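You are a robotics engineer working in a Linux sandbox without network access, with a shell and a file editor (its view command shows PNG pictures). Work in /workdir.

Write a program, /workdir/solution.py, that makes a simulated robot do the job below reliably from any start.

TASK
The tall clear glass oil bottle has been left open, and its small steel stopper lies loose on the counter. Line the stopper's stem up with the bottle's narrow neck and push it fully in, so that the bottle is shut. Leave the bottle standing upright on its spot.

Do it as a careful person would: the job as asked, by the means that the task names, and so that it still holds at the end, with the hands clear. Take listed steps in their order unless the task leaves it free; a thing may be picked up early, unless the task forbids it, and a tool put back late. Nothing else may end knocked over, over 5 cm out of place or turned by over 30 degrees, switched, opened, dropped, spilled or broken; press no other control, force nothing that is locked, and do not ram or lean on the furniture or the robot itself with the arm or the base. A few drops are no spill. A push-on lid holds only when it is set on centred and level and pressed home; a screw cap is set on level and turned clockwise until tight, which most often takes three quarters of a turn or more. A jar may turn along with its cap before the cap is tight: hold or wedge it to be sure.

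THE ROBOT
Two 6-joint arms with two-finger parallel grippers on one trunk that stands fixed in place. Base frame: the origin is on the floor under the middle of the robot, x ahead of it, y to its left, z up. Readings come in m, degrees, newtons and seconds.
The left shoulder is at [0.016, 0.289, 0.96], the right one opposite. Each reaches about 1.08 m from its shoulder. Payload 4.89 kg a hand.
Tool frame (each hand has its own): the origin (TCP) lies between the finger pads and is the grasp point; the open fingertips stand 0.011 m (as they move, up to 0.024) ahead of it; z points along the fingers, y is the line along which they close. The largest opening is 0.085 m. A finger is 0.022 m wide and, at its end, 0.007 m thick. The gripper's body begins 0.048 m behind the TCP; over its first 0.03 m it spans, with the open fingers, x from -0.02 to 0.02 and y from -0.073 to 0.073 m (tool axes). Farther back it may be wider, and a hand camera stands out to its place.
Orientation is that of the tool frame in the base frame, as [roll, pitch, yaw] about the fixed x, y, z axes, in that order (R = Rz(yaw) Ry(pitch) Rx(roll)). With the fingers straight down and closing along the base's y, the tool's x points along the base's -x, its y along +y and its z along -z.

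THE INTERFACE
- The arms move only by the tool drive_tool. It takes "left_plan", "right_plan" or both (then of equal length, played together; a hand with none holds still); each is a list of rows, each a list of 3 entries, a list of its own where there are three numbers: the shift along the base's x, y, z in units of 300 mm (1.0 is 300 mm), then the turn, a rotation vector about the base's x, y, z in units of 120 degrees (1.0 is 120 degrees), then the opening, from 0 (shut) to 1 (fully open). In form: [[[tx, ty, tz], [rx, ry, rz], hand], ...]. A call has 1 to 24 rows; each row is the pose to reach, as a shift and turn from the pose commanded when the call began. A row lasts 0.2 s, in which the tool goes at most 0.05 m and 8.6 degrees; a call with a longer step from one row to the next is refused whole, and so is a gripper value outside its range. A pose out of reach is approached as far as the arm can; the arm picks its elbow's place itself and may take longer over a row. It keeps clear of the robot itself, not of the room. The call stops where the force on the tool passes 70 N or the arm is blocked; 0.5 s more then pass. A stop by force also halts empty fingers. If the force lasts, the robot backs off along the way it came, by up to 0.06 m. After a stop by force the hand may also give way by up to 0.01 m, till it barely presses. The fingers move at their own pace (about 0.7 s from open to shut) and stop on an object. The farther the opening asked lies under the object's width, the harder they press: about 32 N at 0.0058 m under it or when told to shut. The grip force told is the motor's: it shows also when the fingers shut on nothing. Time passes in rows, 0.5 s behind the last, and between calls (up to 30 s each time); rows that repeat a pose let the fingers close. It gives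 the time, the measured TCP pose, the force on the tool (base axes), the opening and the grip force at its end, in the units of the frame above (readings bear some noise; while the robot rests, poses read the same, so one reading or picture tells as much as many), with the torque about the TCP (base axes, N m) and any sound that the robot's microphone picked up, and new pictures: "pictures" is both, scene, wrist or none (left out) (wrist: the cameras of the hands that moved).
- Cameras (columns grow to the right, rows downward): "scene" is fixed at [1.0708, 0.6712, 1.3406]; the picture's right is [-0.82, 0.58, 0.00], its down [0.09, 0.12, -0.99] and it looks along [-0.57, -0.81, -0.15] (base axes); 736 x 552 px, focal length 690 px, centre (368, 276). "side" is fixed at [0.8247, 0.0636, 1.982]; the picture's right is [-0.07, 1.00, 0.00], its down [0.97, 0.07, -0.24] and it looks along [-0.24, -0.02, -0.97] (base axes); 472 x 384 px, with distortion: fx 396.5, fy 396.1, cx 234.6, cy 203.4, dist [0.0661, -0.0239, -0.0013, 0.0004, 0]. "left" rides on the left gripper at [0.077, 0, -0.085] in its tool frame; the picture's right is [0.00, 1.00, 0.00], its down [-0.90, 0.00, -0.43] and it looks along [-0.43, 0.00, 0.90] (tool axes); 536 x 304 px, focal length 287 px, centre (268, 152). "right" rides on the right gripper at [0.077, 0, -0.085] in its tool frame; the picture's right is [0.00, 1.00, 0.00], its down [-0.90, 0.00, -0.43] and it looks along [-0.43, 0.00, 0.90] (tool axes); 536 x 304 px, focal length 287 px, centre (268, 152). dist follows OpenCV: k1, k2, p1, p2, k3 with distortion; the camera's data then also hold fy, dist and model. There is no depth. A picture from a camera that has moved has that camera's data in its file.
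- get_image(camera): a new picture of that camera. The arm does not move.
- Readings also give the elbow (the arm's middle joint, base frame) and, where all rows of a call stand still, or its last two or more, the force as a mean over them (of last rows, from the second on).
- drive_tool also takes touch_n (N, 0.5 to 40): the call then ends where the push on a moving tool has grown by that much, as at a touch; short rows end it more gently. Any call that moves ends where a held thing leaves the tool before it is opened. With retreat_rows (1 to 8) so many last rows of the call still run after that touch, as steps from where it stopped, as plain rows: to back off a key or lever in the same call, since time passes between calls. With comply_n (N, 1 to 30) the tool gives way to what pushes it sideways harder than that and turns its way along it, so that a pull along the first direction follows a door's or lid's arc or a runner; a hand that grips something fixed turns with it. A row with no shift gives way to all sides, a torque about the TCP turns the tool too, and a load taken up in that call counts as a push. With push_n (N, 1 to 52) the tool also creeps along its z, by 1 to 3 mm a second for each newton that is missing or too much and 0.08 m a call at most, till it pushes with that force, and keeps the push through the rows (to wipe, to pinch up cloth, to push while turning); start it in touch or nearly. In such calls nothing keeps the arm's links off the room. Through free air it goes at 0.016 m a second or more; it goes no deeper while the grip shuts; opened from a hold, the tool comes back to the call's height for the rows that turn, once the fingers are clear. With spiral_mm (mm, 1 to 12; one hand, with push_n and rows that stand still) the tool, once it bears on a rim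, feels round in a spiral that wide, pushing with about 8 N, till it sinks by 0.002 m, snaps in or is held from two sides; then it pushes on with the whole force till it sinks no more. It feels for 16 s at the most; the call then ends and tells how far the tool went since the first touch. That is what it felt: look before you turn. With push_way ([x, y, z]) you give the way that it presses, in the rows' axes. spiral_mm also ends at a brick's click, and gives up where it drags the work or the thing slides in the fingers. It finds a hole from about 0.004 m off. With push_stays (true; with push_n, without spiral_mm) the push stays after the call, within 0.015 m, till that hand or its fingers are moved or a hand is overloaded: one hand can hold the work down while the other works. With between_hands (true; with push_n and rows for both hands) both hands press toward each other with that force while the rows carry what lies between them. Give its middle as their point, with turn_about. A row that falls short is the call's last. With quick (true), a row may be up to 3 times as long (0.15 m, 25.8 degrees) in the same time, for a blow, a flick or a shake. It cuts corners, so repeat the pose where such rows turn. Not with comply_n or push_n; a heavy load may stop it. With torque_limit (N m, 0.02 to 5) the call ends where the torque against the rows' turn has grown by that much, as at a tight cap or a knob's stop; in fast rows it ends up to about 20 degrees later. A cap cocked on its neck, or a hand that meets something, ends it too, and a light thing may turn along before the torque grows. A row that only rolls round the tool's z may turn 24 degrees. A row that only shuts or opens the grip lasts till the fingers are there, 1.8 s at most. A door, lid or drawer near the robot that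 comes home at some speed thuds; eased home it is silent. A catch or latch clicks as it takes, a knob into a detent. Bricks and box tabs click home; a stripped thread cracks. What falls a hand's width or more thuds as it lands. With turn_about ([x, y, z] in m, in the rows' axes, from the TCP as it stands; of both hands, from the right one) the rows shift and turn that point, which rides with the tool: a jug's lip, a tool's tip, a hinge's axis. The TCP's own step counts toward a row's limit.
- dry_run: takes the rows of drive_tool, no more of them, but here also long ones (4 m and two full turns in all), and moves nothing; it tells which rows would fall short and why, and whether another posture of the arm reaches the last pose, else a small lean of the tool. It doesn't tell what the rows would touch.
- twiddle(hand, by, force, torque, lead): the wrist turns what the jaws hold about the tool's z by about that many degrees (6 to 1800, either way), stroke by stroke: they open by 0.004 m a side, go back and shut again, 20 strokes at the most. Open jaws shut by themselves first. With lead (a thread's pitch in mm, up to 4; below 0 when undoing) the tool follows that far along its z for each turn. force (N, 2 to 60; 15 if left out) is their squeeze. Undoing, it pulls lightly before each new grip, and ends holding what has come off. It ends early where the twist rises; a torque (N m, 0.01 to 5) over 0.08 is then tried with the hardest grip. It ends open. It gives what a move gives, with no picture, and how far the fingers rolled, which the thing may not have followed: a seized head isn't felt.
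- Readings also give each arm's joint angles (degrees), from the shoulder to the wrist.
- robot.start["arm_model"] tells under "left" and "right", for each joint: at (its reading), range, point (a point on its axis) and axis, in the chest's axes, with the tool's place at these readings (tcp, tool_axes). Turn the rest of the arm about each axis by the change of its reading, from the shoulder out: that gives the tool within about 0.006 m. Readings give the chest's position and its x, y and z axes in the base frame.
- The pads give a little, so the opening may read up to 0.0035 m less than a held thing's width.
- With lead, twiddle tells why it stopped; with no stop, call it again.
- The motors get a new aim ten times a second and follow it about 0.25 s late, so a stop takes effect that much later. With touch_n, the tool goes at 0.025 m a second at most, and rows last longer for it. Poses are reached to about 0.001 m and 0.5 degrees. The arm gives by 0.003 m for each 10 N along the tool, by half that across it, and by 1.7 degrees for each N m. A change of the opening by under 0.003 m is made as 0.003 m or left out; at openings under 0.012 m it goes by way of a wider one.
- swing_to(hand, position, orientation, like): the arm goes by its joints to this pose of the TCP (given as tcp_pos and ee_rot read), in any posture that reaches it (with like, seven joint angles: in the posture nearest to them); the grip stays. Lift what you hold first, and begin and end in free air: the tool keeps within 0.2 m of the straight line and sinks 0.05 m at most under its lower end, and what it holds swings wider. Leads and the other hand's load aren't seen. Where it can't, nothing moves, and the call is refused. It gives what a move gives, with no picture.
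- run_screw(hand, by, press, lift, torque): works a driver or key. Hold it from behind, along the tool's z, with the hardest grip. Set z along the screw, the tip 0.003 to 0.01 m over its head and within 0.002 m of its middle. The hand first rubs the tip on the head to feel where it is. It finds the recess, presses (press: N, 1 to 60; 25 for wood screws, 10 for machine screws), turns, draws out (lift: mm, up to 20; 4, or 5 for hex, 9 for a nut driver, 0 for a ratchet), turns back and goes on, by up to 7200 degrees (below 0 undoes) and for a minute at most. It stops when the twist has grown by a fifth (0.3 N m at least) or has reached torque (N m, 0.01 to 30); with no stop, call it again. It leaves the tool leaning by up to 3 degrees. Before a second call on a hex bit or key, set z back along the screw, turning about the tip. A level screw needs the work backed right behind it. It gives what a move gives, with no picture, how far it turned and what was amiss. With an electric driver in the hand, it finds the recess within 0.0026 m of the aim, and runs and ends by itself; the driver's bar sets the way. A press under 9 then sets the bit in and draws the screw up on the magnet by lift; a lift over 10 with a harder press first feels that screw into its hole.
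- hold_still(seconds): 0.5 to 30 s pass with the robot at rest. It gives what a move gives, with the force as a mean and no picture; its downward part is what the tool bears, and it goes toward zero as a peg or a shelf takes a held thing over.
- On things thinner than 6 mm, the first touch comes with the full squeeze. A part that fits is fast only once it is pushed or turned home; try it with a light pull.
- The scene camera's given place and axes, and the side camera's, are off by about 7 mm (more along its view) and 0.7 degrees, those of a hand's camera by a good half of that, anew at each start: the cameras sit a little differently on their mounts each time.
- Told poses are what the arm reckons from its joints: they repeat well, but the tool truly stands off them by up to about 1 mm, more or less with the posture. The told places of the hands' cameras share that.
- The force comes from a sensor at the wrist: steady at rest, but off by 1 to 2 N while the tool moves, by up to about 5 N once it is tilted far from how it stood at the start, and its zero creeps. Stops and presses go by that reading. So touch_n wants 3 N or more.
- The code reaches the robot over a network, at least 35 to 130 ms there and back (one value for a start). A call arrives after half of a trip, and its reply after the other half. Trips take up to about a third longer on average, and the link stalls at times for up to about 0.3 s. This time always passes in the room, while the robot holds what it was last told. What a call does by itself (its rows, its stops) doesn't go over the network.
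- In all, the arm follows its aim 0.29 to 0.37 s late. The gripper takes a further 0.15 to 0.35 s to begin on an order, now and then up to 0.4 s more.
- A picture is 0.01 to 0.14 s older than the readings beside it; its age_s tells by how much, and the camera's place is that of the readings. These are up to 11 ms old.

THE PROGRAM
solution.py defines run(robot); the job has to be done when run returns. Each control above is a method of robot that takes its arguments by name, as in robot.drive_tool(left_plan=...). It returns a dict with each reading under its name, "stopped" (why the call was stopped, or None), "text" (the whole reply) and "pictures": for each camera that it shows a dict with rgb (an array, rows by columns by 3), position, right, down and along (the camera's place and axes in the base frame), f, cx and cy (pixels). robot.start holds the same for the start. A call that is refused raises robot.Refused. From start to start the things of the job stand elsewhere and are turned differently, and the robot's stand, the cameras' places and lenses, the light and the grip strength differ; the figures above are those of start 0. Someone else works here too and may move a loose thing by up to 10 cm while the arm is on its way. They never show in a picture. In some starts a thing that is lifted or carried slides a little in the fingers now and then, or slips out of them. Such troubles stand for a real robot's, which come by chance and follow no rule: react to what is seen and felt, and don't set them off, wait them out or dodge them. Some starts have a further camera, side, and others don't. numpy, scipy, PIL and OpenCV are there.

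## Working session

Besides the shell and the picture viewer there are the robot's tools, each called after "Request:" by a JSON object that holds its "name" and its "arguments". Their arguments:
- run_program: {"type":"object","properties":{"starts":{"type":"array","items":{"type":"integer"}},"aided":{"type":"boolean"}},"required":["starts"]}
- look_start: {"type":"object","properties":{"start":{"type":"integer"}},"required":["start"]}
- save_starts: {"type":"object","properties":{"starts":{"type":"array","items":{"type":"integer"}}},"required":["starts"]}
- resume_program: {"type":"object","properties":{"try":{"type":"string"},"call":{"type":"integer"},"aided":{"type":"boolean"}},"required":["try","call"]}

Start 0 reads:
time: 0.0
left_tcp_pos: [0.342, 0.1828, 1.2926]
left_ee_rot: [179.9, 0.0, 180.0]
left_ft_force: [0.0, 0.0, 0.0]
left_torque: [0.0, 0.0, 0.0]
left_width: 0.0852
left_grip_force: 0.1
left_joint angles: [18.8, -15.3, 0.0, 80.4, 65.1, 90.0, 18.7]
left_elbow: [-0.0482, 0.449, 1.37]
right_tcp_pos: [0.3733, -0.1059, 1.3328]
right_ee_rot: [-180.0, 0.0, 180.0]
right_ft_force: [0.0, 0.0, 0.0]
right_torque: [0.0, 0.0, 0.0]
right_width: 0.0852
right_grip_force: 0.2
right_joint angles: [27.5, -2.7, 0.0, 63.6, 61.0, 90.0, 27.5]
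right_elbow: [0.0391, -0.423, 1.3851]
chest position: [0.0001, -0.0001, 0.9599]
chest axes: [[1.0, 0.0, 0.0], [0.0, 1.0, 0.0], [0.0, 0.0, 1.0]]
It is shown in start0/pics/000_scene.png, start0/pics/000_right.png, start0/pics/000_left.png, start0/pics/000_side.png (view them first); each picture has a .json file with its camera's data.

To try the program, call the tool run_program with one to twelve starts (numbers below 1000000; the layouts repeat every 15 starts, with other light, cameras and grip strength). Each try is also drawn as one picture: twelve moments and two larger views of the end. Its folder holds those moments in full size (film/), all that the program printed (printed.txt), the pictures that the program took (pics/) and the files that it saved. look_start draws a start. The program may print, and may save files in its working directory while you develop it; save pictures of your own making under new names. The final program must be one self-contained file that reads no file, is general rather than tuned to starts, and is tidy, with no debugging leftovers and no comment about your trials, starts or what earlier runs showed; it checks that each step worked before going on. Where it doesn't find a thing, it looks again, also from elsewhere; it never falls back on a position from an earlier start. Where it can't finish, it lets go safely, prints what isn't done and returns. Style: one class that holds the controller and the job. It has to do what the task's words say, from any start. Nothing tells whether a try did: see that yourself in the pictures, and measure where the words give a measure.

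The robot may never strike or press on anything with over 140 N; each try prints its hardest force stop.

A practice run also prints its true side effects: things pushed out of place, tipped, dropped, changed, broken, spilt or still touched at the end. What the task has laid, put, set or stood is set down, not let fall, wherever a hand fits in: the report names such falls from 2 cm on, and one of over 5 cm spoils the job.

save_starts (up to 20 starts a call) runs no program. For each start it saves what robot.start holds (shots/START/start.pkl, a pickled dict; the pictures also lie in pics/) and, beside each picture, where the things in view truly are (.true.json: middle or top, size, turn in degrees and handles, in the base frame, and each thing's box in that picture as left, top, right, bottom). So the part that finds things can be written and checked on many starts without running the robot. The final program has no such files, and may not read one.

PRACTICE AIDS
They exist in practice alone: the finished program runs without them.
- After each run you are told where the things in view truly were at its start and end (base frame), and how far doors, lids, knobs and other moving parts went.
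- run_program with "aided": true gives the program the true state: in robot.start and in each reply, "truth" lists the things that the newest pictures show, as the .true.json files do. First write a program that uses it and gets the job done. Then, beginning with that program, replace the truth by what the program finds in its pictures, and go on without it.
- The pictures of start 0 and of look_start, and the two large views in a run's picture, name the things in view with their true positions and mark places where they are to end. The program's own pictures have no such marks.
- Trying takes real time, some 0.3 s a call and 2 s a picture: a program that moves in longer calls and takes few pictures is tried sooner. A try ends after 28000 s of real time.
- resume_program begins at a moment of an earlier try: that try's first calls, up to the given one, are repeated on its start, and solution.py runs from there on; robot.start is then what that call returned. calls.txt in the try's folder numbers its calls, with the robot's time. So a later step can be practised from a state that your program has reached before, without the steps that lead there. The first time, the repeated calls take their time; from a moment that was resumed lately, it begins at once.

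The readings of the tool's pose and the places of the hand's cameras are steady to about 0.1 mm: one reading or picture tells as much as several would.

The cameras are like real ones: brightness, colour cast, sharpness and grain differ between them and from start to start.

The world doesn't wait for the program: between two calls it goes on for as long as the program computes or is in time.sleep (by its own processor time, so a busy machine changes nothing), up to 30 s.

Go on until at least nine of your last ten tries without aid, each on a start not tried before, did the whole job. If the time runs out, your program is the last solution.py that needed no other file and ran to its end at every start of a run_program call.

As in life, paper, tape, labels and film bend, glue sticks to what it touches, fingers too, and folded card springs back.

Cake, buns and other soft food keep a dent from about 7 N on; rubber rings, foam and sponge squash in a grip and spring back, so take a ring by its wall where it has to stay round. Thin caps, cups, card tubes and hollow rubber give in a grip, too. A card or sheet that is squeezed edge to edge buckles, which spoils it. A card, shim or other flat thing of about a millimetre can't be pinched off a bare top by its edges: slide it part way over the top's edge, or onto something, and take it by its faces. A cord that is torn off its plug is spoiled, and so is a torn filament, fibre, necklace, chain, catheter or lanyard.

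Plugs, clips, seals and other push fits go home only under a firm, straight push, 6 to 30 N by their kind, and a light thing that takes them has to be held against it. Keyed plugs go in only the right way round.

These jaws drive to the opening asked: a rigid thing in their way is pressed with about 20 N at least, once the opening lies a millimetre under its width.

```bash
cd /workdir; ls -laR . | head -50; for f in start0/pics/*.json; do echo $f; cat $f; echo; done; nproc; python3 -c "import cv2, scipy, numpy; print(cv2.__version__, scipy.__version__, numpy.__version__)"
```

```text
.:
total 16
drwxr-xr-x  4 agent agent 4096 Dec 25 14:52 .
drwxr-xr-x 22 root  root  4096 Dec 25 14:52 ..
drwxr-xr-x  2 agent agent 4096 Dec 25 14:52 pics
drwxr-xr-x  3 agent agent 4096 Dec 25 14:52 start0

./pics:
total 8
drwxr-xr-x 2 agent agent 4096 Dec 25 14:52 .
drwxr-xr-x 4 agent agent 4096 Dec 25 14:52 ..

./start0:
total 12
drwxr-xr-x 3 agent agent 4096 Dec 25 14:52 .
drwxr-xr-x 4 agent agent 4096 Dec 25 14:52 ..
drwxr-xr-x 2 agent agent 4096 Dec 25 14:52 pics

./start0/pics:
total 1280
drwxr-xr-x 2 agent agent   4096 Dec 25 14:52 .
drwxr-xr-x 3 agent agent   4096 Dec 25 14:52 ..
-rw-r--r-- 1 agent agent    194 Jan  1  1970 000_left.json
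-rw-r--r-- 1 agent agent 264590 Jan  1  1970 000_left.png
-rw-r--r-- 1 agent agent    193 Jan  1  1970 000_right.json
-rw-r--r-- 1 agent agent 241181 Jan  1  1970 000_right.png
-rw-r--r-- 1 agent agent    197 Jan  1  1970 000_scene.json
-rw-r--r-- 1 agent agent 550893 Jan  1  1970 000_scene.png
-rw-r--r-- 1 agent agent    274 Jan  1  1970 000_side.json
-rw-r--r-- 1 agent agent 224906 Jan  1  1970 000_side.png
start0/pics/000_left.json
{"position": [0.2644, 0.1835, 1.3778], "right": [0.0003, 1.0, 0.001], "down": [0.9028, -0.0008, 0.4301], "along": [0.4301, 0.0007, -0.9028], "f": 286.9, "cx": 268.0, "cy": 152.0, "age_s": 0.033}
start0/pics/000_right.json
{"position": [0.2974, -0.1051, 1.4176], "right": [-0.0005, 1.0, 0.0], "down": [0.9021, 0.0005, 0.4316], "along": [0.4316, 0.0003, -0.9021], "f": 286.9, "cx": 268.0, "cy": 152.0, "age_s": 0.048}
start0/pics/000_scene.json
{"position": [1.0708, 0.6712, 1.3406], "right": [-0.8179, 0.5754, 0.0], "down": [0.0853, 0.1212, -0.989], "along": [-0.5691, -0.8088, -0.1482], "f": 689.5, "cx": 368.0, "cy": 276.0, "age_s": 0.097}
start0/pics/000_side.json
{"position": [0.8247, 0.0636, 1.982], "right": [-0.0722, 0.9974, 0.0], "down": [0.9679, 0.07, -0.2413], "along": [-0.2407, -0.0174, -0.9704], "f": 396.5, "cx": 234.6, "cy": 203.4, "fy": 396.1, "dist": [0.0661, -0.0239, -0.0013, 0.0004, 0], "model": "radial", "age_s": 0.111}
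2
4.12.0 1.16.1 2.3.5
```

View /workdir/start0/pics/000_scene.png

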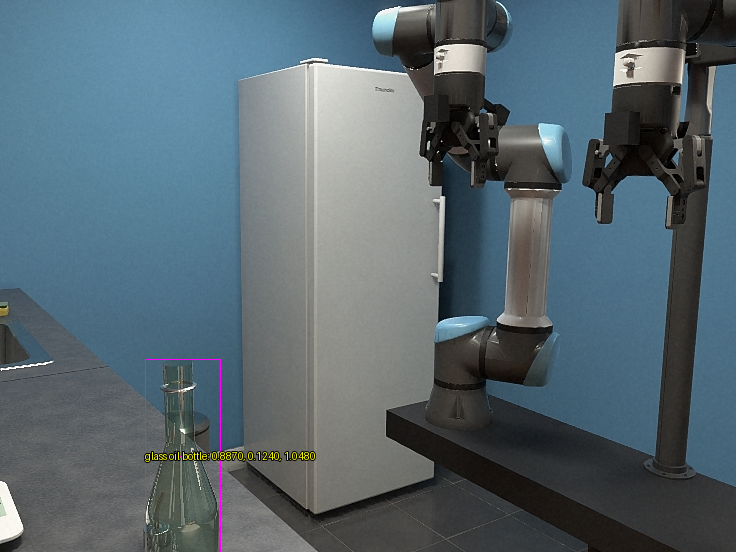

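View /workdir/start0/pics/000_right.png

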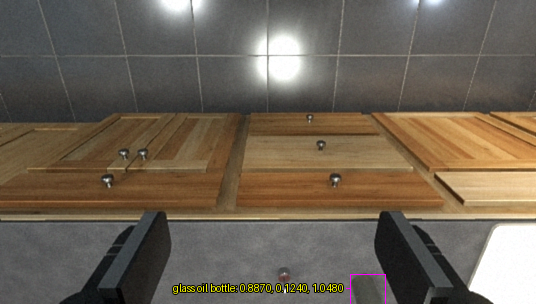

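View /workdir/start0/pics/000_left.png

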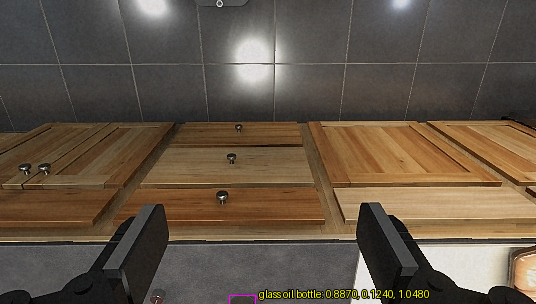

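View /workdir/start0/pics/000_side.png

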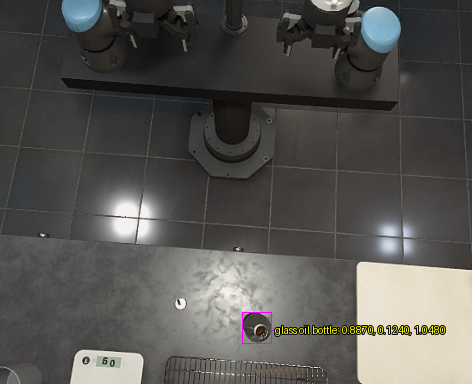

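Request:
{"name": "save_starts", "arguments": {"starts": [0,1,2,3,4,5,6,7,8,9,10,11,12,13,14,15,16,17,18,19]}}

```text
shots/0: start.pkl, pics/000_scene.true.json, pics/000_right.true.json, pics/000_left.true.json, pics/000_side.true.json
shots/1: start.pkl, pics/000_scene.true.json, pics/000_right.true.json, pics/000_left.true.json
shots/2: start.pkl, pics/000_scene.true.json, pics/000_right.true.json, pics/000_left.true.json, pics/000_side.true.json
shots/3: start.pkl, pics/000_scene.true.json, pics/000_right.true.json, pics/000_left.true.json, pics/000_side.true.json
shots/4: start.pkl, pics/000_scene.true.json, pics/000_right.true.json, pics/000_left.true.json
shots/5: start.pkl, pics/000_scene.true.json, pics/000_right.true.json, pics/000_left.true.json
shots/6: start.pkl, pics/000_scene.true.json, pics/000_right.true.json, pics/000_left.true.json, pics/000_side.true.json
shots/7: start.pkl, pics/000_scene.true.json, pics/000_right.true.json, pics/000_left.true.json, pics/000_side.true.json
shots/8: start.pkl, pics/000_scene.true.json, pics/000_right.true.json, pics/000_left.true.json, pics/000_side.true.json
shots/9: start.pkl, pics/000_scene.true.json, pics/000_right.true.json, pics/000_left.true.json
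shots/10: start.pkl, pics/000_scene.true.json, pics/000_right.true.json, pics/000_left.true.json
shots/11: start.pkl, pics/000_scene.true.json, pics/000_right.true.json, pics/000_left.true.json, pics/000_side.true.json
shots/12: start.pkl, pics/000_scene.true.json, pics/000_right.true.json, pics/000_left.true.json, pics/000_side.true.json
shots/13: start.pkl, pics/000_scene.true.json, pics/000_right.true.json, pics/000_left.true.json, pics/000_side.true.json
shots/14: start.pkl, pics/000_scene.true.json, pics/000_right.true.json, pics/000_left.true.json, pics/000_side.true.json
shots/15: start.pkl, pics/000_scene.true.json, pics/000_right.true.json, pics/000_left.true.json
shots/16: start.pkl, pics/000_scene.true.json, pics/000_right.true.json, pics/000_left.true.json
shots/17: start.pkl, pics/000_scene.true.json, pics/000_right.true.json, pics/000_left.true.json
shots/18: start.pkl, pics/000_scene.true.json, pics/000_right.true.json, pics/000_left.true.json
shots/19: start.pkl, pics/000_scene.true.json, pics/000_right.true.json, pics/000_left.true.json
```

```bash
cd /workdir; ls -R shots/0; for f in shots/0/pics/*.true.json; do echo $f; cat $f; echo; done; python3 -c "
import pickle
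d=pickle.load(open('shots/0/start.pkl','rb'))
for k,v in d.items():
    if k=='pictures':
        for c,p in v.items(): print(c,{kk:(vv if kk!='rgb' else vv.shape) for kk,vv in p.items()})
    else: print(k,repr(v))
"
```

```text
shots/0:
pics
start.pkl

shots/0/pics:
000_left.json
000_left.png
000_left.true.json
000_right.json
000_right.png
000_right.true.json
000_scene.json
000_scene.png
000_scene.true.json
000_side.json
000_side.png
000_side.true.json
shots/0/pics/000_left.true.json
{"time_s": 0.0, "things": [{"name": "glass oil bottle", "centre": [0.887, 0.124, 1.048], "size": [0.062, 0.062, 0.268], "yaw": 52.0, "tilt": 0, "foot_top_z": [0.914, 1.182], "box": [229, 295, 255, 304]}]}
shots/0/pics/000_right.true.json
{"time_s": 0.0, "things": [{"name": "glass oil bottle", "centre": [0.887, 0.124, 1.048], "size": [0.062, 0.062, 0.268], "yaw": 52.0, "tilt": 0, "foot_top_z": [0.914, 1.182], "box": [350, 274, 385, 304]}]}
shots/0/pics/000_scene.true.json
{"time_s": 0.0, "things": [{"name": "glass oil bottle", "centre": [0.887, 0.124, 1.048], "size": [0.062, 0.062, 0.268], "yaw": 52.0, "tilt": 0, "foot_top_z": [0.914, 1.182], "box": [145, 359, 220, 552]}]}
shots/0/pics/000_side.true.json
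{"time_s": 0.0, "things": [{"name": "glass oil bottle", "centre": [0.887, 0.124, 1.048], "size": [0.062, 0.062, 0.268], "yaw": 52.0, "tilt": 0, "foot_top_z": [0.914, 1.182], "box": [242, 312, 271, 343]}]}
stopped None
text 'time: 0.0\nleft_tcp_pos: [0.342, 0.1828, 1.2926]\nleft_ee_rot: [179.9, 0.0, 180.0]\nleft_ft_force: [0.0, 0.0, 0.0]\nleft_torque: [0.0, 0.0, 0.0]\nleft_width: 0.0852\nleft_grip_force: 0.1\nleft_joint angles: [18.8, -15.3, 0.0, 80.4, 65.1, 90.0, 18.7]\nleft_elbow: [-0.0482, 0.449, 1.37]\nright_tcp_pos: [0.3733, -0.1059, 1.3328]\nright_ee_rot: [-180.0, 0.0, 180.0]\nright_ft_force: [0.0, 0.0, 0.0]\nright_torque: [0.0, 0.0, 0.0]\nright_width: 0.0852\nright_grip_force: 0.2\nright_joint angles: [27.5, -2.7, 0.0, 63.6, 61.0, 90.0, 27.5]\nright_elbow: [0.0391, -0.423, 1.3851]\nchest position: [0.0001, -0.0001, 0.9599]\nchest axes: [[1.0, 0.0, 0.0], [0.0, 1.0, 0.0], [0.0, 0.0, 1.0]]'
time 0.0
left_tcp_pos [0.342, 0.1828, 1.2926]
left_ee_rot [179.9, 0.0, 180.0]
left_ft_force [0.0, 0.0, 0.0]
left_torque [0.0, 0.0, 0.0]
left_width 0.0852
left_grip_force 0.1
left_joint angles [18.8, -15.3, 0.0, 80.4, 65.1, 90.0, 18.7]
left_elbow [-0.0482, 0.449, 1.37]
right_tcp_pos [0.3733, -0.1059, 1.3328]
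right_ee_rot [-180.0, 0.0, 180.0]
right_ft_force [0.0, 0.0, 0.0]
right_torque [0.0, 0.0, 0.0]
right_width 0.0852
right_grip_force 0.2
right_joint angles [27.5, -2.7, 0.0, 63.6, 61.0, 90.0, 27.5]
right_elbow [0.0391, -0.423, 1.3851]
chest position [0.0001, -0.0001, 0.9599]
chest axes [[1.0, 0.0, 0.0], [0.0, 1.0, 0.0], [0.0, 0.0, 1.0]]
scene {'position': array([1.0708, 0.6712, 1.3406]), 'right': array([-0.8179,  0.5754,  0.    ]), 'down': array([ 0.0853,  0.1212, -0.989 ]), 'along': array([-0.5691, -0.8088, -0.1482]), 'f': 689.5, 'cx': 368.0, 'cy': 276.0, 'age_s': 0.097, 'rgb': (552, 736, 3)}
right {'position': array([ 0.2974, -0.1051,  1.4176]), 'right': array([-5.e-04,  1.e+00,  0.e+00]), 'down': array([9.021e-01, 5.000e-04, 4.316e-01]), 'along': array([ 4.316e-01,  3.000e-04, -9.021e-01]), 'f': 286.9, 'cx': 268.0, 'cy': 152.0, 'age_s': 0.048, 'rgb': (304, 536, 3)}
left {'position': array([0.2644, 0.1835, 1.3778]), 'right': array([3.e-04, 1.e+00, 1.e-03]), 'down': array([ 9.028e-01, -8.000e-04,  4.301e-01]), 'along': array([ 4.301e-01,  7.000e-04, -9.028e-01]), 'f': 286.9, 'cx': 268.0, 'cy': 152.0, 'age_s': 0.033, 'rgb': (304, 536, 3)}
side {'position': array([0.8247, 0.0636, 1.982 ]), 'right': array([-0.0722,  0.9974,  0.    ]), 'down': array([ 0.9679,  0.07  , -0.2413]), 'along': array([-0.2407, -0.0174, -0.9704]), 'f': 396.5, 'cx': 234.6, 'cy': 203.4, 'fy': 396.1, 'dist': array([ 0.0661, -0.0239, -0.0013,  0.0004,  0.    ]), 'model': 'radial', 'age_s': 0.111, 'rgb': (384, 472, 3)}
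arm_model {'left': {'at': [18.78, -15.29, 0.0, 80.42, 65.07, 90.04, 18.74], 'range': [[-170.0, 170.0], [-95.0, 112.0], [0.0, 0.0], [2.0, 164.0], [-66.0, 273.0], [-170.0, 170.0], [-175.0, 175.0]], 'point': [[0.06, 0.42, 0.0], [0.0156, 0.2893, 0.0], [0.0156, 0.2893, 0.0], [-0.0484, 0.4494, 0.41], [0.2884, 0.335, 0.5748], [0.2475, 0.2147, 0.5748], [0.3421, 0.1826, 0.4747]], 'axis': [[0.0, 0.0, -1.0], [0.3219, 0.9468, 0.0], [0.0, 0.0, 0.0], [0.3219, 0.9468, 0.0], [-0.3219, -0.9468, 0.0], [0.9468, -0.3219, -0.0011], [0.0009, -0.001, 1.0]], 'slides': [False, False, False, False, False, False, False], 'tcp': [0.342, 0.1828, 0.3326], 'tool_axes': [[-1.0, 0.0006, 0.0009], [0.0006, 1.0, 0.001], [-0.0009, 0.001, -1.0]]}, 'right': {'at': [27.5, -2.68, 0.0, 63.65, 61.01, 90.0, 27.51], 'range': [[-170.0, 170.0], [-95.0, 112.0], [0.0, 0.0], [2.0, 164.0], [-66.0, 273.0], [-170.0, 170.0], [-175.0, 175.0]], 'point': [[0.06, -0.42, 0.0], [-0.0037, -0.2976, 0.0], [-0.0037, -0.2976, 0.0], [0.0391, -0.423, 0.4245], [0.3431, -0.2647, 0.6148], [0.2845, -0.1521, 0.6148], [0.3732, -0.1059, 0.5149]], 'axis': [[0.0, 0.0, 1.0], [-0.4618, 0.887, 0.0], [0.0, 0.0, 0.0], [-0.4618, 0.887, 0.0], [0.4618, -0.887, 0.0], [-0.887, -0.4618, -0.0007], [0.0007, 0.0003, -1.0]], 'slides': [False, False, False, False, False, False, False], 'tcp': [0.3733, -0.1058, 0.3728], 'tool_axes': [[-1.0, 0.0002, -0.0007], [0.0002, 1.0, 0.0003], [0.0007, 0.0003, -1.0]]}}
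```

```bash
cd /workdir; python3 -c "
import json,glob,pickle
for s in range(20):
    seen={}
    for f in sorted(glob.glob(f'shots/{s}/pics/*.true.json')):
        t=json.load(open(f))
        print(s,f.split('_')[-1][:5],json.dumps(t)[:700])
"
```

```text
0 left. {"time_s": 0.0, "things": [{"name": "glass oil bottle", "centre": [0.887, 0.124, 1.048], "size": [0.062, 0.062, 0.268], "yaw": 52.0, "tilt": 0, "foot_top_z": [0.914, 1.182], "box": [229, 295, 255, 304]}]}
0 right {"time_s": 0.0, "things": [{"name": "glass oil bottle", "centre": [0.887, 0.124, 1.048], "size": [0.062, 0.062, 0.268], "yaw": 52.0, "tilt": 0, "foot_top_z": [0.914, 1.182], "box": [350, 274, 385, 304]}]}
0 scene {"time_s": 0.0, "things": [{"name": "glass oil bottle", "centre": [0.887, 0.124, 1.048], "size": [0.062, 0.062, 0.268], "yaw": 52.0, "tilt": 0, "foot_top_z": [0.914, 1.182], "box": [145, 359, 220, 552]}]}
0 side. {"time_s": 0.0, "things": [{"name": "glass oil bottle", "centre": [0.887, 0.124, 1.048], "size": [0.062, 0.062, 0.268], "yaw": 52.0, "tilt": 0, "foot_top_z": [0.914, 1.182], "box": [242, 312, 271, 343]}]}
1 left. {"time_s": 0.0, "things": [{"name": "glass oil bottle", "centre": [0.95, 0.02, 1.048], "size": [0.062, 0.062, 0.268], "yaw": -42.0, "tilt": 0, "foot_top_z": [0.914, 1.182]}]}
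1 right {"time_s": 0.0, "things": [{"name": "glass oil bottle", "centre": [0.95, 0.02, 1.048], "size": [0.062, 0.062, 0.268], "yaw": -42.0, "tilt": 0, "foot_top_z": [0.914, 1.182], "box": [315, 290, 341, 304]}]}
1 scene {"time_s": 0.0, "things": [{"name": "glass oil bottle", "centre": [0.95, 0.02, 1.048], "size": [0.062, 0.062, 0.268], "yaw": -42.0, "tilt": 0, "foot_top_z": [0.914, 1.182], "box": [325, 451, 363, 491]}]}
2 left. {"time_s": 0.0, "things": [{"name": "glass oil bottle", "centre": [0.877, 0.16, 1.048], "size": [0.062, 0.062, 0.268], "yaw": 86.0, "tilt": 0, "foot_top_z": [0.914, 1.182], "box": [211, 273, 243, 304]}]}
2 right {"time_s": 0.0, "things": [{"name": "glass oil bottle", "centre": [0.877, 0.16, 1.048], "size": [0.062, 0.062, 0.268], "yaw": 86.0, "tilt": 0, "foot_top_z": [0.914, 1.182], "box": [373, 281, 408, 304]}]}
2 scene {"time_s": 0.0, "things": [{"name": "glass oil bottle", "centre": [0.877, 0.16, 1.048], "size": [0.062, 0.062, 0.268], "yaw": 86.0, "tilt": 0, "foot_top_z": [0.914, 1.182], "box": [516, 297, 583, 511]}]}
2 side. {"time_s": 0.0, "things": [{"name": "glass oil bottle", "centre": [0.877, 0.16, 1.048], "size": [0.062, 0.062, 0.268], "yaw": 86.0, "tilt": 0, "foot_top_z": [0.914, 1.182], "box": [289, 318, 332, 351]}]}
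3 left. {"time_s": 0.0, "things": [{"name": "glass oil bottle", "centre": [0.915, 0.135, 1.048], "size": [0.062, 0.062, 0.268], "yaw": 110.0, "tilt": 0, "foot_top_z": [0.914, 1.182], "box": [208, 283, 237, 304]}]}
3 right {"time_s": 0.0, "things": [{"name": "glass oil bottle", "centre": [0.915, 0.135, 1.048], "size": [0.062, 0.062, 0.268], "yaw": 110.0, "tilt": 0, "foot_top_z": [0.914, 1.182], "box": [375, 297, 393, 304]}]}
3 scene {"time_s": 0.0, "things": [{"name": "glass oil bottle", "centre": [0.915, 0.135, 1.048], "size": [0.062, 0.062, 0.268], "yaw": 110.0, "tilt": 0, "foot_top_z": [0.914, 1.182], "box": [580, 287, 643, 497]}]}
3 side. {"time_s": 0.0, "things": [{"name": "glass oil bottle", "centre": [0.915, 0.135, 1.048], "size": [0.062, 0.062, 0.268], "yaw": 110.0, "tilt": 0, "foot_top_z": [0.914, 1.182], "box": [249, 301, 272, 333]}]}
4 left. {"time_s": 0.0, "things": [{"name": "glass oil bottle", "centre": [0.923, 0.187, 1.048], "size": [0.062, 0.062, 0.268], "yaw": -172.0, "tilt": 0, "foot_top_z": [0.914, 1.182], "box": [270, 298, 293, 304]}]}
4 right {"time_s": 0.0, "things": [{"name": "glass oil bottle", "centre": [0.923, 0.187, 1.048], "size": [0.062, 0.062, 0.268], "yaw": -172.0, "tilt": 0, "foot_top_z": [0.914, 1.182], "box": [384, 291, 404, 304]}]}
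4 scene {"time_s": 0.0, "things": [{"name": "glass oil bottle", "centre": [0.923, 0.187, 1.048], "size": [0.062, 0.062, 0.268], "yaw": -172.0, "tilt": 0, "foot_top_z": [0.914, 1.182], "box": [331, 457, 370, 498]}]}
5 left. {"time_s": 0.0, "things": [{"name": "glass oil bottle", "centre": [0.874, 0.131, 1.048], "size": [0.062, 0.062, 0.268], "yaw": 130.0, "tilt": 0, "foot_top_z": [0.914, 1.182], "box": [224, 282, 251, 304]}]}
5 right {"time_s": 0.0, "things": [{"name": "glass oil bottle", "centre": [0.874, 0.131, 1.048], "size": [0.062, 0.062, 0.268], "yaw": 130.0, "tilt": 0, "foot_top_z": [0.914, 1.182], "box": [360, 285, 390, 304]}]}
5 scene {"time_s": 0.0, "things": [{"name": "glass oil bottle", "centre": [0.874, 0.131, 1.048], "size": [0.062, 0.062, 0.268], "yaw": 130.0, "tilt": 0, "foot_top_z": [0.914, 1.182], "box": [353, 452, 395, 497]}]}
6 left. {"time_s": 0.0, "things": [{"name": "glass oil bottle", "centre": [0.927, 0.078, 1.048], "size": [0.062, 0.062, 0.268], "yaw": -116.0, "tilt": 0, "foot_top_z": [0.914, 1.182]}]}
6 right {"time_s": 0.0, "things": [{"name": "glass oil bottle", "centre": [0.927, 0.078, 1.048], "size": [0.062, 0.062, 0.268], "yaw": -116.0, "tilt": 0, "foot_top_z": [0.914, 1.182], "box": [335, 296, 360, 304]}]}
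6 scene {"time_s": 0.0, "things": [{"name": "glass oil bottle", "centre": [0.927, 0.078, 1.048], "size": [0.062, 0.062, 0.268], "yaw": -116.0, "tilt": 0, "foot_top_z": [0.914, 1.182], "box": [502, 291, 552, 486]}]}
6 side. {"time_s": 0.0, "things": [{"name": "glass oil bottle", "centre": [0.927, 0.078, 1.048], "size": [0.062, 0.062, 0.268], "yaw": -116.0, "tilt": 0, "foot_top_z": [0.914, 1.182], "box": [309, 235, 355, 272]}]}
7 left. {"time_s": 0.0, "things": [{"name": "glass oil bottle", "centre": [0.892, 0.182, 1.048], "size": [0.062, 0.062, 0.268], "yaw": -16.0, "tilt": 0, "foot_top_z": [0.914, 1.182], "box": [242, 280, 267, 304]}]}
7 right {"time_s": 0.0, "things": [{"name": "glass oil bottle", "centre": [0.892, 0.182, 1.048], "size": [0.062, 0.062, 0.268], "yaw": -16.0, "tilt": 0, "foot_top_z": [0.914, 1.182], "box": [380, 288, 405, 304]}]}
7 scene {"time_s": 0.0, "things": [{"name": "glass oil bottle", "centre": [0.892, 0.182, 1.048], "size": [0.062, 0.062, 0.268], "yaw": -16.0, "tilt": 0, "foot_top_z": [0.914, 1.182], "box": [102, 336, 161, 548]}]}
7 side. {"time_s": 0.0, "things": [{"name": "glass oil bottle", "centre": [0.892, 0.182, 1.048], "size": [0.062, 0.062, 0.268], "yaw": -16.0, "tilt": 0, "foot_top_z": [0.914, 1.182], "box": [278, 299, 310, 333]}]}
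8 left. {"time_s": 0.0, "things": [{"name": "glass oil bottle", "centre": [0.868, 0.06, 1.048], "size": [0.062, 0.062, 0.268], "yaw": 160.0, "tilt": 0, "foot_top_z": [0.914, 1.182], "box": [205, 275, 235, 304]}]}
8 right {"time_s": 0.0, "things": [{"name": "glass oil bottle", "centre": [0.868, 0.06, 1.048], "size": [0.062, 0.062, 0.268], "yaw": 160.0, "tilt": 0, "foot_top_z": [0.914, 1.182], "box": [327, 268, 363, 304]}]}
8 scene {"time_s": 0.0, "things": [{"name": "glass oil bottle", "centre": [0.868, 0.06, 1.048], "size": [0.062, 0.062, 0.268], "yaw": 160.0, "tilt": 0, "foot_top_z": [0.914, 1.182], "box": [180, 388, 254, 552]}]}
8 side. {"time_s": 0.0, "things": [{"name": "glass oil bottle", "centre": [0.868, 0.06, 1.048], "size": [0.062, 0.062, 0.268], "yaw": 160.0, "tilt": 0, "foot_top_z": [0.914, 1.182], "box": [331, 194, 384, 262]}]}
9 left. {"time_s": 0.0, "things": [{"name": "glass oil bottle", "centre": [0.952, 0.051, 1.048], "size": [0.062, 0.062, 0.268], "yaw": -59.0, "tilt": 0, "foot_top_z": [0.914, 1.182], "box": [209, 292, 233, 304]}]}
9 right {"time_s": 0.0, "things": [{"name": "glass oil bottle", "centre": [0.952, 0.051, 1.048], "size": [0.062, 0.062, 0.268], "yaw": -59.0, "tilt": 0, "foot_top_z": [0.914, 1.182], "box": [336, 289, 362, 304]}]}
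9 scene {"time_s": 0.0, "things": [{"name": "glass oil bottle", "centre": [0.952, 0.051, 1.048], "size": [0.062, 0.062, 0.268], "yaw": -59.0, "tilt": 0, "foot_top_z": [0.914, 1.182], "box": [324, 454, 362, 493]}]}
10 left. {"time_s": 0.0, "things": [{"name": "glass oil bottle", "centre": [0.933, 0.002, 1.048], "size": [0.062, 0.062, 0.268], "yaw": 110.0, "tilt": 0, "foot_top_z": [0.914, 1.182], "box": [216, 284, 243, 304]}]}
10 right {"time_s": 0.0, "things": [{"name": "glass oil bottle", "centre": [0.933, 0.002, 1.048], "size": [0.062, 0.062, 0.268], "yaw": 110.0, "tilt": 0, "foot_top_z": [0.914, 1.182], "box": [354, 288, 384, 304]}]}
10 scene {"time_s": 0.0, "things": [{"name": "glass oil bottle", "centre": [0.933, 0.002, 1.048], "size": [0.062, 0.062, 0.268], "yaw": 110.0, "tilt": 0, "foot_top_z": [0.914, 1.182], "box": [362, 443, 400, 484]}]}
11 left. {"time_s": 0.0, "things": [{"name": "glass oil bottle", "centre": [0.979, 0.01, 1.048], "size": [0.062, 0.062, 0.268], "yaw": -87.0, "tilt": 0, "foot_top_z": [0.914, 1.182]}]}
11 right {"time_s": 0.0, "things": [{"name": "glass oil bottle", "centre": [0.979, 0.01, 1.048], "size": [0.062, 0.062, 0.268], "yaw": -87.0, "tilt": 0, "foot_top_z": [0.914, 1.182]}]}
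11 scene {"time_s": 0.0, "things": [{"name": "glass oil bottle", "centre": [0.979, 0.01, 1.048], "size": [0.062, 0.062, 0.268], "yaw": -87.0, "tilt": 0, "foot_top_z": [0.914, 1.182], "box": [595, 312, 662, 535]}]}
11 side. {"time_s": 0.0, "things": [{"name": "glass oil bottle", "centre": [0.979, 0.01, 1.048], "size": [0.062, 0.062, 0.268], "yaw": -87.0, "tilt": 0, "foot_top_z": [0.914, 1.182], "box": [240, 319, 265, 347]}]}
12 left. {"time_s": 0.0, "things": [{"name": "glass oil bottle", "centre": [0.905, 0.188, 1.048], "size": [0.062, 0.062, 0.268], "yaw": 83.0, "tilt": 0, "foot_top_z": [0.914, 1.182], "box": [258, 295, 284, 304]}]}
12 right {"time_s": 0.0, "things": [{"name": "glass oil bottle", "centre": [0.905, 0.188, 1.048], "size": [0.062, 0.062, 0.268], "yaw": 83.0, "tilt": 0, "foot_top_z": [0.914, 1.182], "box": [383, 293, 396, 304]}]}
12 scene {"time_s": 0.0, "things": [{"name": "glass oil bottle", "centre": [0.905, 0.188, 1.048], "size": [0.062, 0.062, 0.268], "yaw": 83.0, "tilt": 0, "foot_top_z": [0.914, 1.182], "box": [66, 350, 138, 552]}]}
12 side. {"time_s": 0.0, "things": [{"name": "glass oil bottle", "centre": [0.905, 0.188, 1.048], "size": [0.062, 0.062, 0.268], "yaw": 83.0, "tilt": 0, "foot_top_z": [0.914, 1.182], "box": [286, 321, 325, 351]}]}
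13 left. {"time_s": 0.0, "things": [{"name": "glass oil bottle", "centre": [0.938, 0.022, 1.048], "size": [0.062, 0.062, 0.268], "yaw": 90.0, "tilt": 0, "foot_top_z": [0.914, 1.182], "box": [201, 295, 226, 304]}]}
13 right {"time_s": 0.0, "things": [{"name": "glass oil bottle", "centre": [0.938, 0.022, 1.048], "size": [0.062, 0.062, 0.268], "yaw": 90.0, "tilt": 0, "foot_top_z": [0.914, 1.182], "box": [311, 281, 338, 304]}]}
13 scene {"time_s": 0.0, "things": [{"name": "glass oil bottle", "centre": [0.938, 0.022, 1.048], "size": [0.062, 0.062, 0.268], "yaw": 90.0, "tilt": 0, "foot_top_z": [0.914, 1.182], "box": [558, 336, 632, 552]}]}
13 side. {"time_s": 0.0, "things": [{"name": "glass oil bottle", "centre": [0.938, 0.022, 1.048], "size": [0.062, 0.062, 0.268], "yaw": 90.0, "tilt": 0, "foot_top_z": [0.914, 1.182], "box": [87, 290, 142, 323]}]}
14 left. {"time_s": 0.0, "things": [{"name": "glass oil bottle", "centre": [0.891, 0.068, 1.048], "size": [0.062, 0.062, 0.268], "yaw": 17.0, "tilt": 0, "foot_top_z": [0.914, 1.182], "box": [210, 279, 238, 304]}]}
14 right {"time_s": 0.0, "things": [{"name": "glass oil bottle", "centre": [0.891, 0.068, 1.048], "size": [0.062, 0.062, 0.268], "yaw": 17.0, "tilt": 0, "foot_top_z": [0.914, 1.182], "box": [354, 280, 386, 304]}]}
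14 scene {"time_s": 0.0, "things": [{"name": "glass oil bottle", "centre": [0.891, 0.068, 1.048], "size": [0.062, 0.062, 0.268], "yaw": 17.0, "tilt": 0, "foot_top_z": [0.914, 1.182], "box": [167, 389, 243, 552]}]}
14 side. {"time_s": 0.0, "things": [{"name": "glass oil bottle", "centre": [0.891, 0.068, 1.048], "size": [0.062, 0.062, 0.268], "yaw": 17.0, "tilt": 0, "foot_top_z": [0.914, 1.182], "box": [215, 313, 239, 343]}]}
15 left. {"time_s": 0.0, "things": [{"name": "glass oil bottle", "centre": [0.887, 0.124, 1.048], "size": [0.062, 0.062, 0.268], "yaw": 52.0, "tilt": 0, "foot_top_z": [0.914, 1.182], "box": [243, 277, 270, 304]}]}
15 right {"time_s": 0.0, "things": [{"name": "glass oil bottle", "centre": [0.887, 0.124, 1.048], "size": [0.062, 0.062, 0.268], "yaw": 52.0, "tilt": 0, "foot_top_z": [0.914, 1.182], "box": [354, 275, 389, 304]}]}
15 scene {"time_s": 0.0, "things": [{"name": "glass oil bottle", "centre": [0.887, 0.124, 1.048], "size": [0.062, 0.062, 0.268], "yaw": 52.0, "tilt": 0, "foot_top_z": [0.914, 1.182], "box": [343, 461, 384, 506]}]}
16 left. {"time_s": 0.0, "things": [{"name": "glass oil bottle", "centre": [0.95, 0.02, 1.048], "size": [0.062, 0.062, 0.268], "yaw": -42.0, "tilt": 0, "foot_top_z": [0.914, 1.182], "box": [198, 299, 218, 304]}]}
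16 right {"time_s": 0.0, "things": [{"name": "glass oil bottle", "centre": [0.95, 0.02, 1.048], "size": [0.062, 0.062, 0.268], "yaw": -42.0, "tilt": 0, "foot_top_z": [0.914, 1.182]}]}
16 scene {"time_s": 0.0, "things": [{"name": "glass oil bottle", "centre": [0.95, 0.02, 1.048], "size": [0.062, 0.062, 0.268], "yaw": -42.0, "tilt": 0, "foot_top_z": [0.914, 1.182], "box": [346, 448, 380, 484]}]}
17 left. {"time_s": 0.0, "things": [{"name": "glass oil bottle", "centre": [0.877, 0.16, 1.048], "size": [0.062, 0.062, 0.268], "yaw": 86.0, "tilt": 0, "foot_top_z": [0.914, 1.182], "box": [241, 270, 267, 304]}]}
17 right {"time_s": 0.0, "things": [{"name": "glass oil bottle", "centre": [0.877, 0.16, 1.048], "size": [0.062, 0.062, 0.268], "yaw": 86.0, "tilt": 0, "foot_top_z": [0.914, 1.182], "box": [360, 272, 380, 304]}]}
17 scene {"time_s": 0.0, "things": [{"name": "glass oil bottle", "centre": [0.877, 0.16, 1.048], "size": [0.062, 0.062, 0.268], "yaw": 86.0, "tilt": 0, "foot_top_z": [0.914, 1.182], "box": [386, 450, 429, 493]}]}
18 left. {"time_s": 0.0, "things": [{"name": "glass oil bottle", "centre": [0.915, 0.135, 1.048], "size": [0.062, 0.062, 0.268], "yaw": 110.0, "tilt": 0, "foot_top_z": [0.914, 1.182], "box": [249, 293, 275, 304]}]}
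18 right {"time_s": 0.0, "things": [{"name": "glass oil bottle", "centre": [0.915, 0.135, 1.048], "size": [0.062, 0.062, 0.268], "yaw": 110.0, "tilt": 0, "foot_top_z": [0.914, 1.182], "box": [363, 284, 394, 304]}]}
18 scene {"time_s": 0.0, "things": [{"name": "glass oil bottle", "centre": [0.915, 0.135, 1.048], "size": [0.062, 0.062, 0.268], "yaw": 110.0, "tilt": 0, "foot_top_z": [0.914, 1.182], "box": [330, 456, 368, 498]}]}
19 left. {"time_s": 0.0, "things": [{"name": "glass oil bottle", "centre": [0.923, 0.187, 1.048], "size": [0.062, 0.062, 0.268], "yaw": -172.0, "tilt": 0, "foot_top_z": [0.914, 1.182]}]}
19 right {"time_s": 0.0, "things": [{"name": "glass oil bottle", "centre": [0.923, 0.187, 1.048], "size": [0.062, 0.062, 0.268], "yaw": -172.0, "tilt": 0, "foot_top_z": [0.914, 1.182]}]}
19 scene {"time_s": 0.0, "things": [{"name": "glass oil bottle", "centre": [0.923, 0.187, 1.048], "size": [0.062, 0.062, 0.268], "yaw": -172.0, "tilt": 0, "foot_top_z": [0.914, 1.182], "box": [346, 469, 386, 512]}]}
```

```bash
cd /workdir; mkdir -p dev; cat > dev/mont.py <<'E'
import pickle,cv2,numpy as np
def mont(ims,cols,w,h,labels=None):
    rows=(len(ims)+cols-1)//cols
    M=np.zeros((rows*h,cols*w,3),np.uint8)
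    for i,im in enumerate(ims):
        s=min(w/im.shape[1],h/im.shape[0])
        r=cv2.resize(im,None,fx=s,fy=s,interpolation=cv2.INTER_AREA if s<1 else cv2.INTER_CUBIC)[:h,:w]
        r=np.ascontiguousarray(r)
        if labels: cv2.putText(r,str(labels[i]),(3,16),0,0.55,(255,255,0),2)
        M[(i//cols)*h:(i//cols)*h+r.shape[0],(i%cols)*w:(i%cols)*w+r.shape[1]]=r
    return M
def save(p,M): cv2.imwrite(p,M[...,::-1])
if __name__=='__main__':
    D=[pickle.load(open(f'shots/{s}/start.pkl','rb')) for s in range(20)]
    save('dev/scene.png',mont([d['pictures']['scene']['rgb'] for d in D],5,400,300,list(range(20))))
    L=[s for s in range(20) if 'side' in D[s]['pictures']]
    save('dev/side.png',mont([D[s]['pictures']['side']['rgb'] for s in L],4,472,384,L))
    save('dev/right.png',mont([d['pictures']['right']['rgb'] for d in D],4,480,272,list(range(20))))
    for s,d in enumerate(D):
        print(s,d['left_tcp_pos'],d['right_tcp_pos'],d['chest position'],{c:(p['rgb'].shape[:2],np.round(p['position'],2).tolist(),p['f'],p.get('dist')) for c,p in d['pictures'].items()})
E
python3 dev/mont.py
```

```text
0 [0.342, 0.1828, 1.2926] [0.3733, -0.1059, 1.3328] [0.0001, -0.0001, 0.9599] {'scene': ((552, 736), [1.07, 0.67, 1.34], 689.5, None), 'right': ((304, 536), [0.3, -0.11, 1.42], 286.9, None), 'left': ((304, 536), [0.26, 0.18, 1.38], 286.9, None), 'side': ((384, 472), [0.82, 0.06, 1.98], 396.5, array([ 0.0661, -0.0239, -0.0013,  0.0004,  0.    ]))}
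1 [0.3642, 0.1334, 1.2928] [0.3644, -0.1334, 1.3451] [0.0, -0.0001, 0.96] {'scene': ((552, 736), [0.95, 0.07, 1.98], 526.9, None), 'right': ((304, 536), [0.29, -0.13, 1.43], 286.9, None), 'left': ((304, 536), [0.29, 0.13, 1.38], 286.9, None)}
2 [0.4037, 0.2491, 1.2931] [0.3706, -0.1138, 1.2932] [-0.0, 0.0, 0.9601] {'scene': ((552, 736), [1.2, -0.38, 1.52], 652.3, None), 'right': ((304, 536), [0.29, -0.11, 1.38], 286.9, None), 'left': ((304, 536), [0.33, 0.25, 1.38], 286.9, None), 'side': ((384, 472), [0.82, 0.02, 1.98], 450.4, array([ 0.0661, -0.0239, -0.0013,  0.0004,  0.    ]))}
3 [0.4083, 0.2417, 1.293] [0.3572, -0.1512, 1.293] [0.0, -0.0001, 0.96] {'scene': ((552, 736), [0.96, -0.66, 1.47], 680.8, None), 'right': ((304, 536), [0.28, -0.15, 1.38], 286.9, None), 'left': ((304, 536), [0.33, 0.24, 1.38], 286.9, None), 'side': ((384, 472), [0.76, 0.04, 2.03], 331.4, array([ 0.0661, -0.0239, -0.0013,  0.0004,  0.    ]))}
4 [0.3546, 0.1575, 1.3158] [0.3668, -0.1267, 1.3132] [0.0, 0.0001, 0.9599] {'scene': ((552, 736), [0.91, 0.2, 1.98], 540.9, None), 'right': ((304, 536), [0.29, -0.13, 1.4], 286.9, None), 'left': ((304, 536), [0.28, 0.16, 1.4], 286.9, None)}
5 [0.3285, 0.2068, 1.3253] [0.373, -0.1077, 1.2929] [0.0, -0.0, 0.9599] {'scene': ((552, 736), [0.89, 0.13, 1.97], 599.4, None), 'right': ((304, 536), [0.29, -0.11, 1.38], 286.9, None), 'left': ((304, 536), [0.25, 0.21, 1.41], 286.9, None)}
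6 [0.3565, 0.152, 1.2937] [0.37, -0.1169, 1.2934] [-0.0, 0.0001, 0.96] {'scene': ((552, 736), [0.15, -0.54, 1.44], 752.6, None), 'right': ((304, 536), [0.29, -0.12, 1.38], 286.9, None), 'left': ((304, 536), [0.28, 0.15, 1.38], 286.9, None), 'side': ((384, 472), [0.77, -0.09, 2.0], 468.1, array([ 0.0661, -0.0239, -0.0013,  0.0004,  0.    ]))}
7 [0.321, 0.2179, 1.3591] [0.3738, -0.1024, 1.2929] [-0.0, 0.0002, 0.9598] {'scene': ((552, 736), [0.06, 0.59, 1.45], 758.3, None), 'right': ((304, 536), [0.3, -0.1, 1.38], 286.9, None), 'left': ((304, 536), [0.24, 0.22, 1.44], 286.9, None), 'side': ((384, 472), [0.71, 0.05, 2.03], 362.7, array([ 0.0661, -0.0239, -0.0013,  0.0004,  0.    ]))}
8 [0.349, 0.1692, 1.3283] [0.3701, -0.1171, 1.3323] [-0.0002, 0.0, 0.9599] {'scene': ((552, 736), [1.16, 0.5, 1.53], 758.3, None), 'right': ((304, 536), [0.29, -0.12, 1.42], 286.9, None), 'left': ((304, 536), [0.27, 0.17, 1.41], 286.9, None), 'side': ((384, 472), [0.61, -0.27, 1.94], 482.9, array([ 0.0661, -0.0239, -0.0013,  0.0004,  0.    ]))}
9 [0.3463, 0.175, 1.3486] [0.3575, -0.1501, 1.3512] [0.0001, 0.0, 0.96] {'scene': ((552, 736), [0.95, 0.1, 2.0], 522.9, None), 'right': ((304, 536), [0.28, -0.15, 1.44], 286.9, None), 'left': ((304, 536), [0.27, 0.18, 1.43], 286.9, None)}
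10 [0.3749, 0.1005, 1.3323] [0.4116, -0.2367, 1.2922] [-0.0, -0.0, 0.96] {'scene': ((552, 736), [0.9, -0.01, 2.0], 554.1, None), 'right': ((304, 536), [0.34, -0.24, 1.38], 286.9, None), 'left': ((304, 536), [0.3, 0.1, 1.42], 286.9, None)}
11 [0.3523, 0.1637, 1.2932] [0.356, -0.153, 1.3277] [-0.0001, 0.0, 0.9598] {'scene': ((552, 736), [0.93, -0.75, 1.43], 652.3, None), 'right': ((304, 536), [0.28, -0.15, 1.41], 286.9, None), 'left': ((304, 536), [0.28, 0.16, 1.38], 286.9, None), 'side': ((384, 472), [0.88, -0.06, 2.02], 335.5, array([ 0.0661, -0.0239, -0.0013,  0.0004,  0.    ]))}
12 [0.3427, 0.1823, 1.2927] [0.3705, -0.1153, 1.293] [0.0001, 0.0, 0.96] {'scene': ((552, 736), [0.65, 0.83, 1.42], 679.2, None), 'right': ((304, 536), [0.29, -0.11, 1.38], 286.9, None), 'left': ((304, 536), [0.26, 0.18, 1.38], 286.9, None), 'side': ((384, 472), [0.84, 0.04, 2.01], 415.9, array([ 0.0661, -0.0239, -0.0013,  0.0004,  0.    ]))}
13 [0.3539, 0.159, 1.3244] [0.3678, -0.1224, 1.3524] [0.0, 0.0001, 0.9601] {'scene': ((552, 736), [1.13, -0.6, 1.4], 682.9, None), 'right': ((304, 536), [0.29, -0.12, 1.44], 286.9, None), 'left': ((304, 536), [0.28, 0.16, 1.41], 286.9, None), 'side': ((384, 472), [0.72, 0.07, 2.02], 502.9, array([ 0.0661, -0.0239, -0.0013,  0.0004,  0.    ]))}
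14 [0.3442, 0.1783, 1.3466] [0.346, -0.1759, 1.3337] [-0.0001, 0.0, 0.9598] {'scene': ((552, 736), [1.22, 0.5, 1.46], 752.0, None), 'right': ((304, 536), [0.27, -0.18, 1.42], 286.9, None), 'left': ((304, 536), [0.27, 0.18, 1.43], 286.9, None), 'side': ((384, 472), [0.78, 0.07, 2.02], 351.4, array([ 0.0661, -0.0239, -0.0013,  0.0004,  0.    ]))}
15 [0.3557, 0.1556, 1.334] [0.3709, -0.1151, 1.3266] [-0.0, -0.0001, 0.9602] {'scene': ((552, 736), [0.92, 0.14, 1.94], 558.0, None), 'right': ((304, 536), [0.29, -0.12, 1.41], 286.9, None), 'left': ((304, 536), [0.28, 0.15, 1.42], 286.9, None)}
16 [0.3487, 0.1708, 1.3271] [0.3433, -0.1815, 1.3196] [0.0001, 0.0001, 0.9598] {'scene': ((552, 736), [0.92, 0.02, 2.01], 498.2, None), 'right': ((304, 536), [0.27, -0.18, 1.4], 286.9, None), 'left': ((304, 536), [0.27, 0.17, 1.41], 286.9, None)}
17 [0.3399, 0.1875, 1.3604] [0.375, -0.1004, 1.3274] [-0.0001, -0.0001, 0.9602] {'scene': ((552, 736), [0.88, 0.11, 1.97], 573.5, None), 'right': ((304, 536), [0.3, -0.1, 1.41], 286.9, None), 'left': ((304, 536), [0.26, 0.19, 1.45], 286.9, None)}
18 [0.3585, 0.1484, 1.3197] [0.3654, -0.1303, 1.3184] [-0.0, 0.0, 0.9601] {'scene': ((552, 736), [0.86, 0.14, 1.98], 536.9, None), 'right': ((304, 536), [0.29, -0.13, 1.4], 286.9, None), 'left': ((304, 536), [0.28, 0.15, 1.4], 286.9, None)}
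19 [0.3471, 0.1741, 1.2924] [0.364, -0.1341, 1.293] [0.0, 0.0, 0.9601] {'scene': ((552, 736), [0.93, 0.21, 1.97], 552.4, None), 'right': ((304, 536), [0.29, -0.13, 1.38], 286.9, None), 'left': ((304, 536), [0.27, 0.17, 1.38], 286.9, None)}
```

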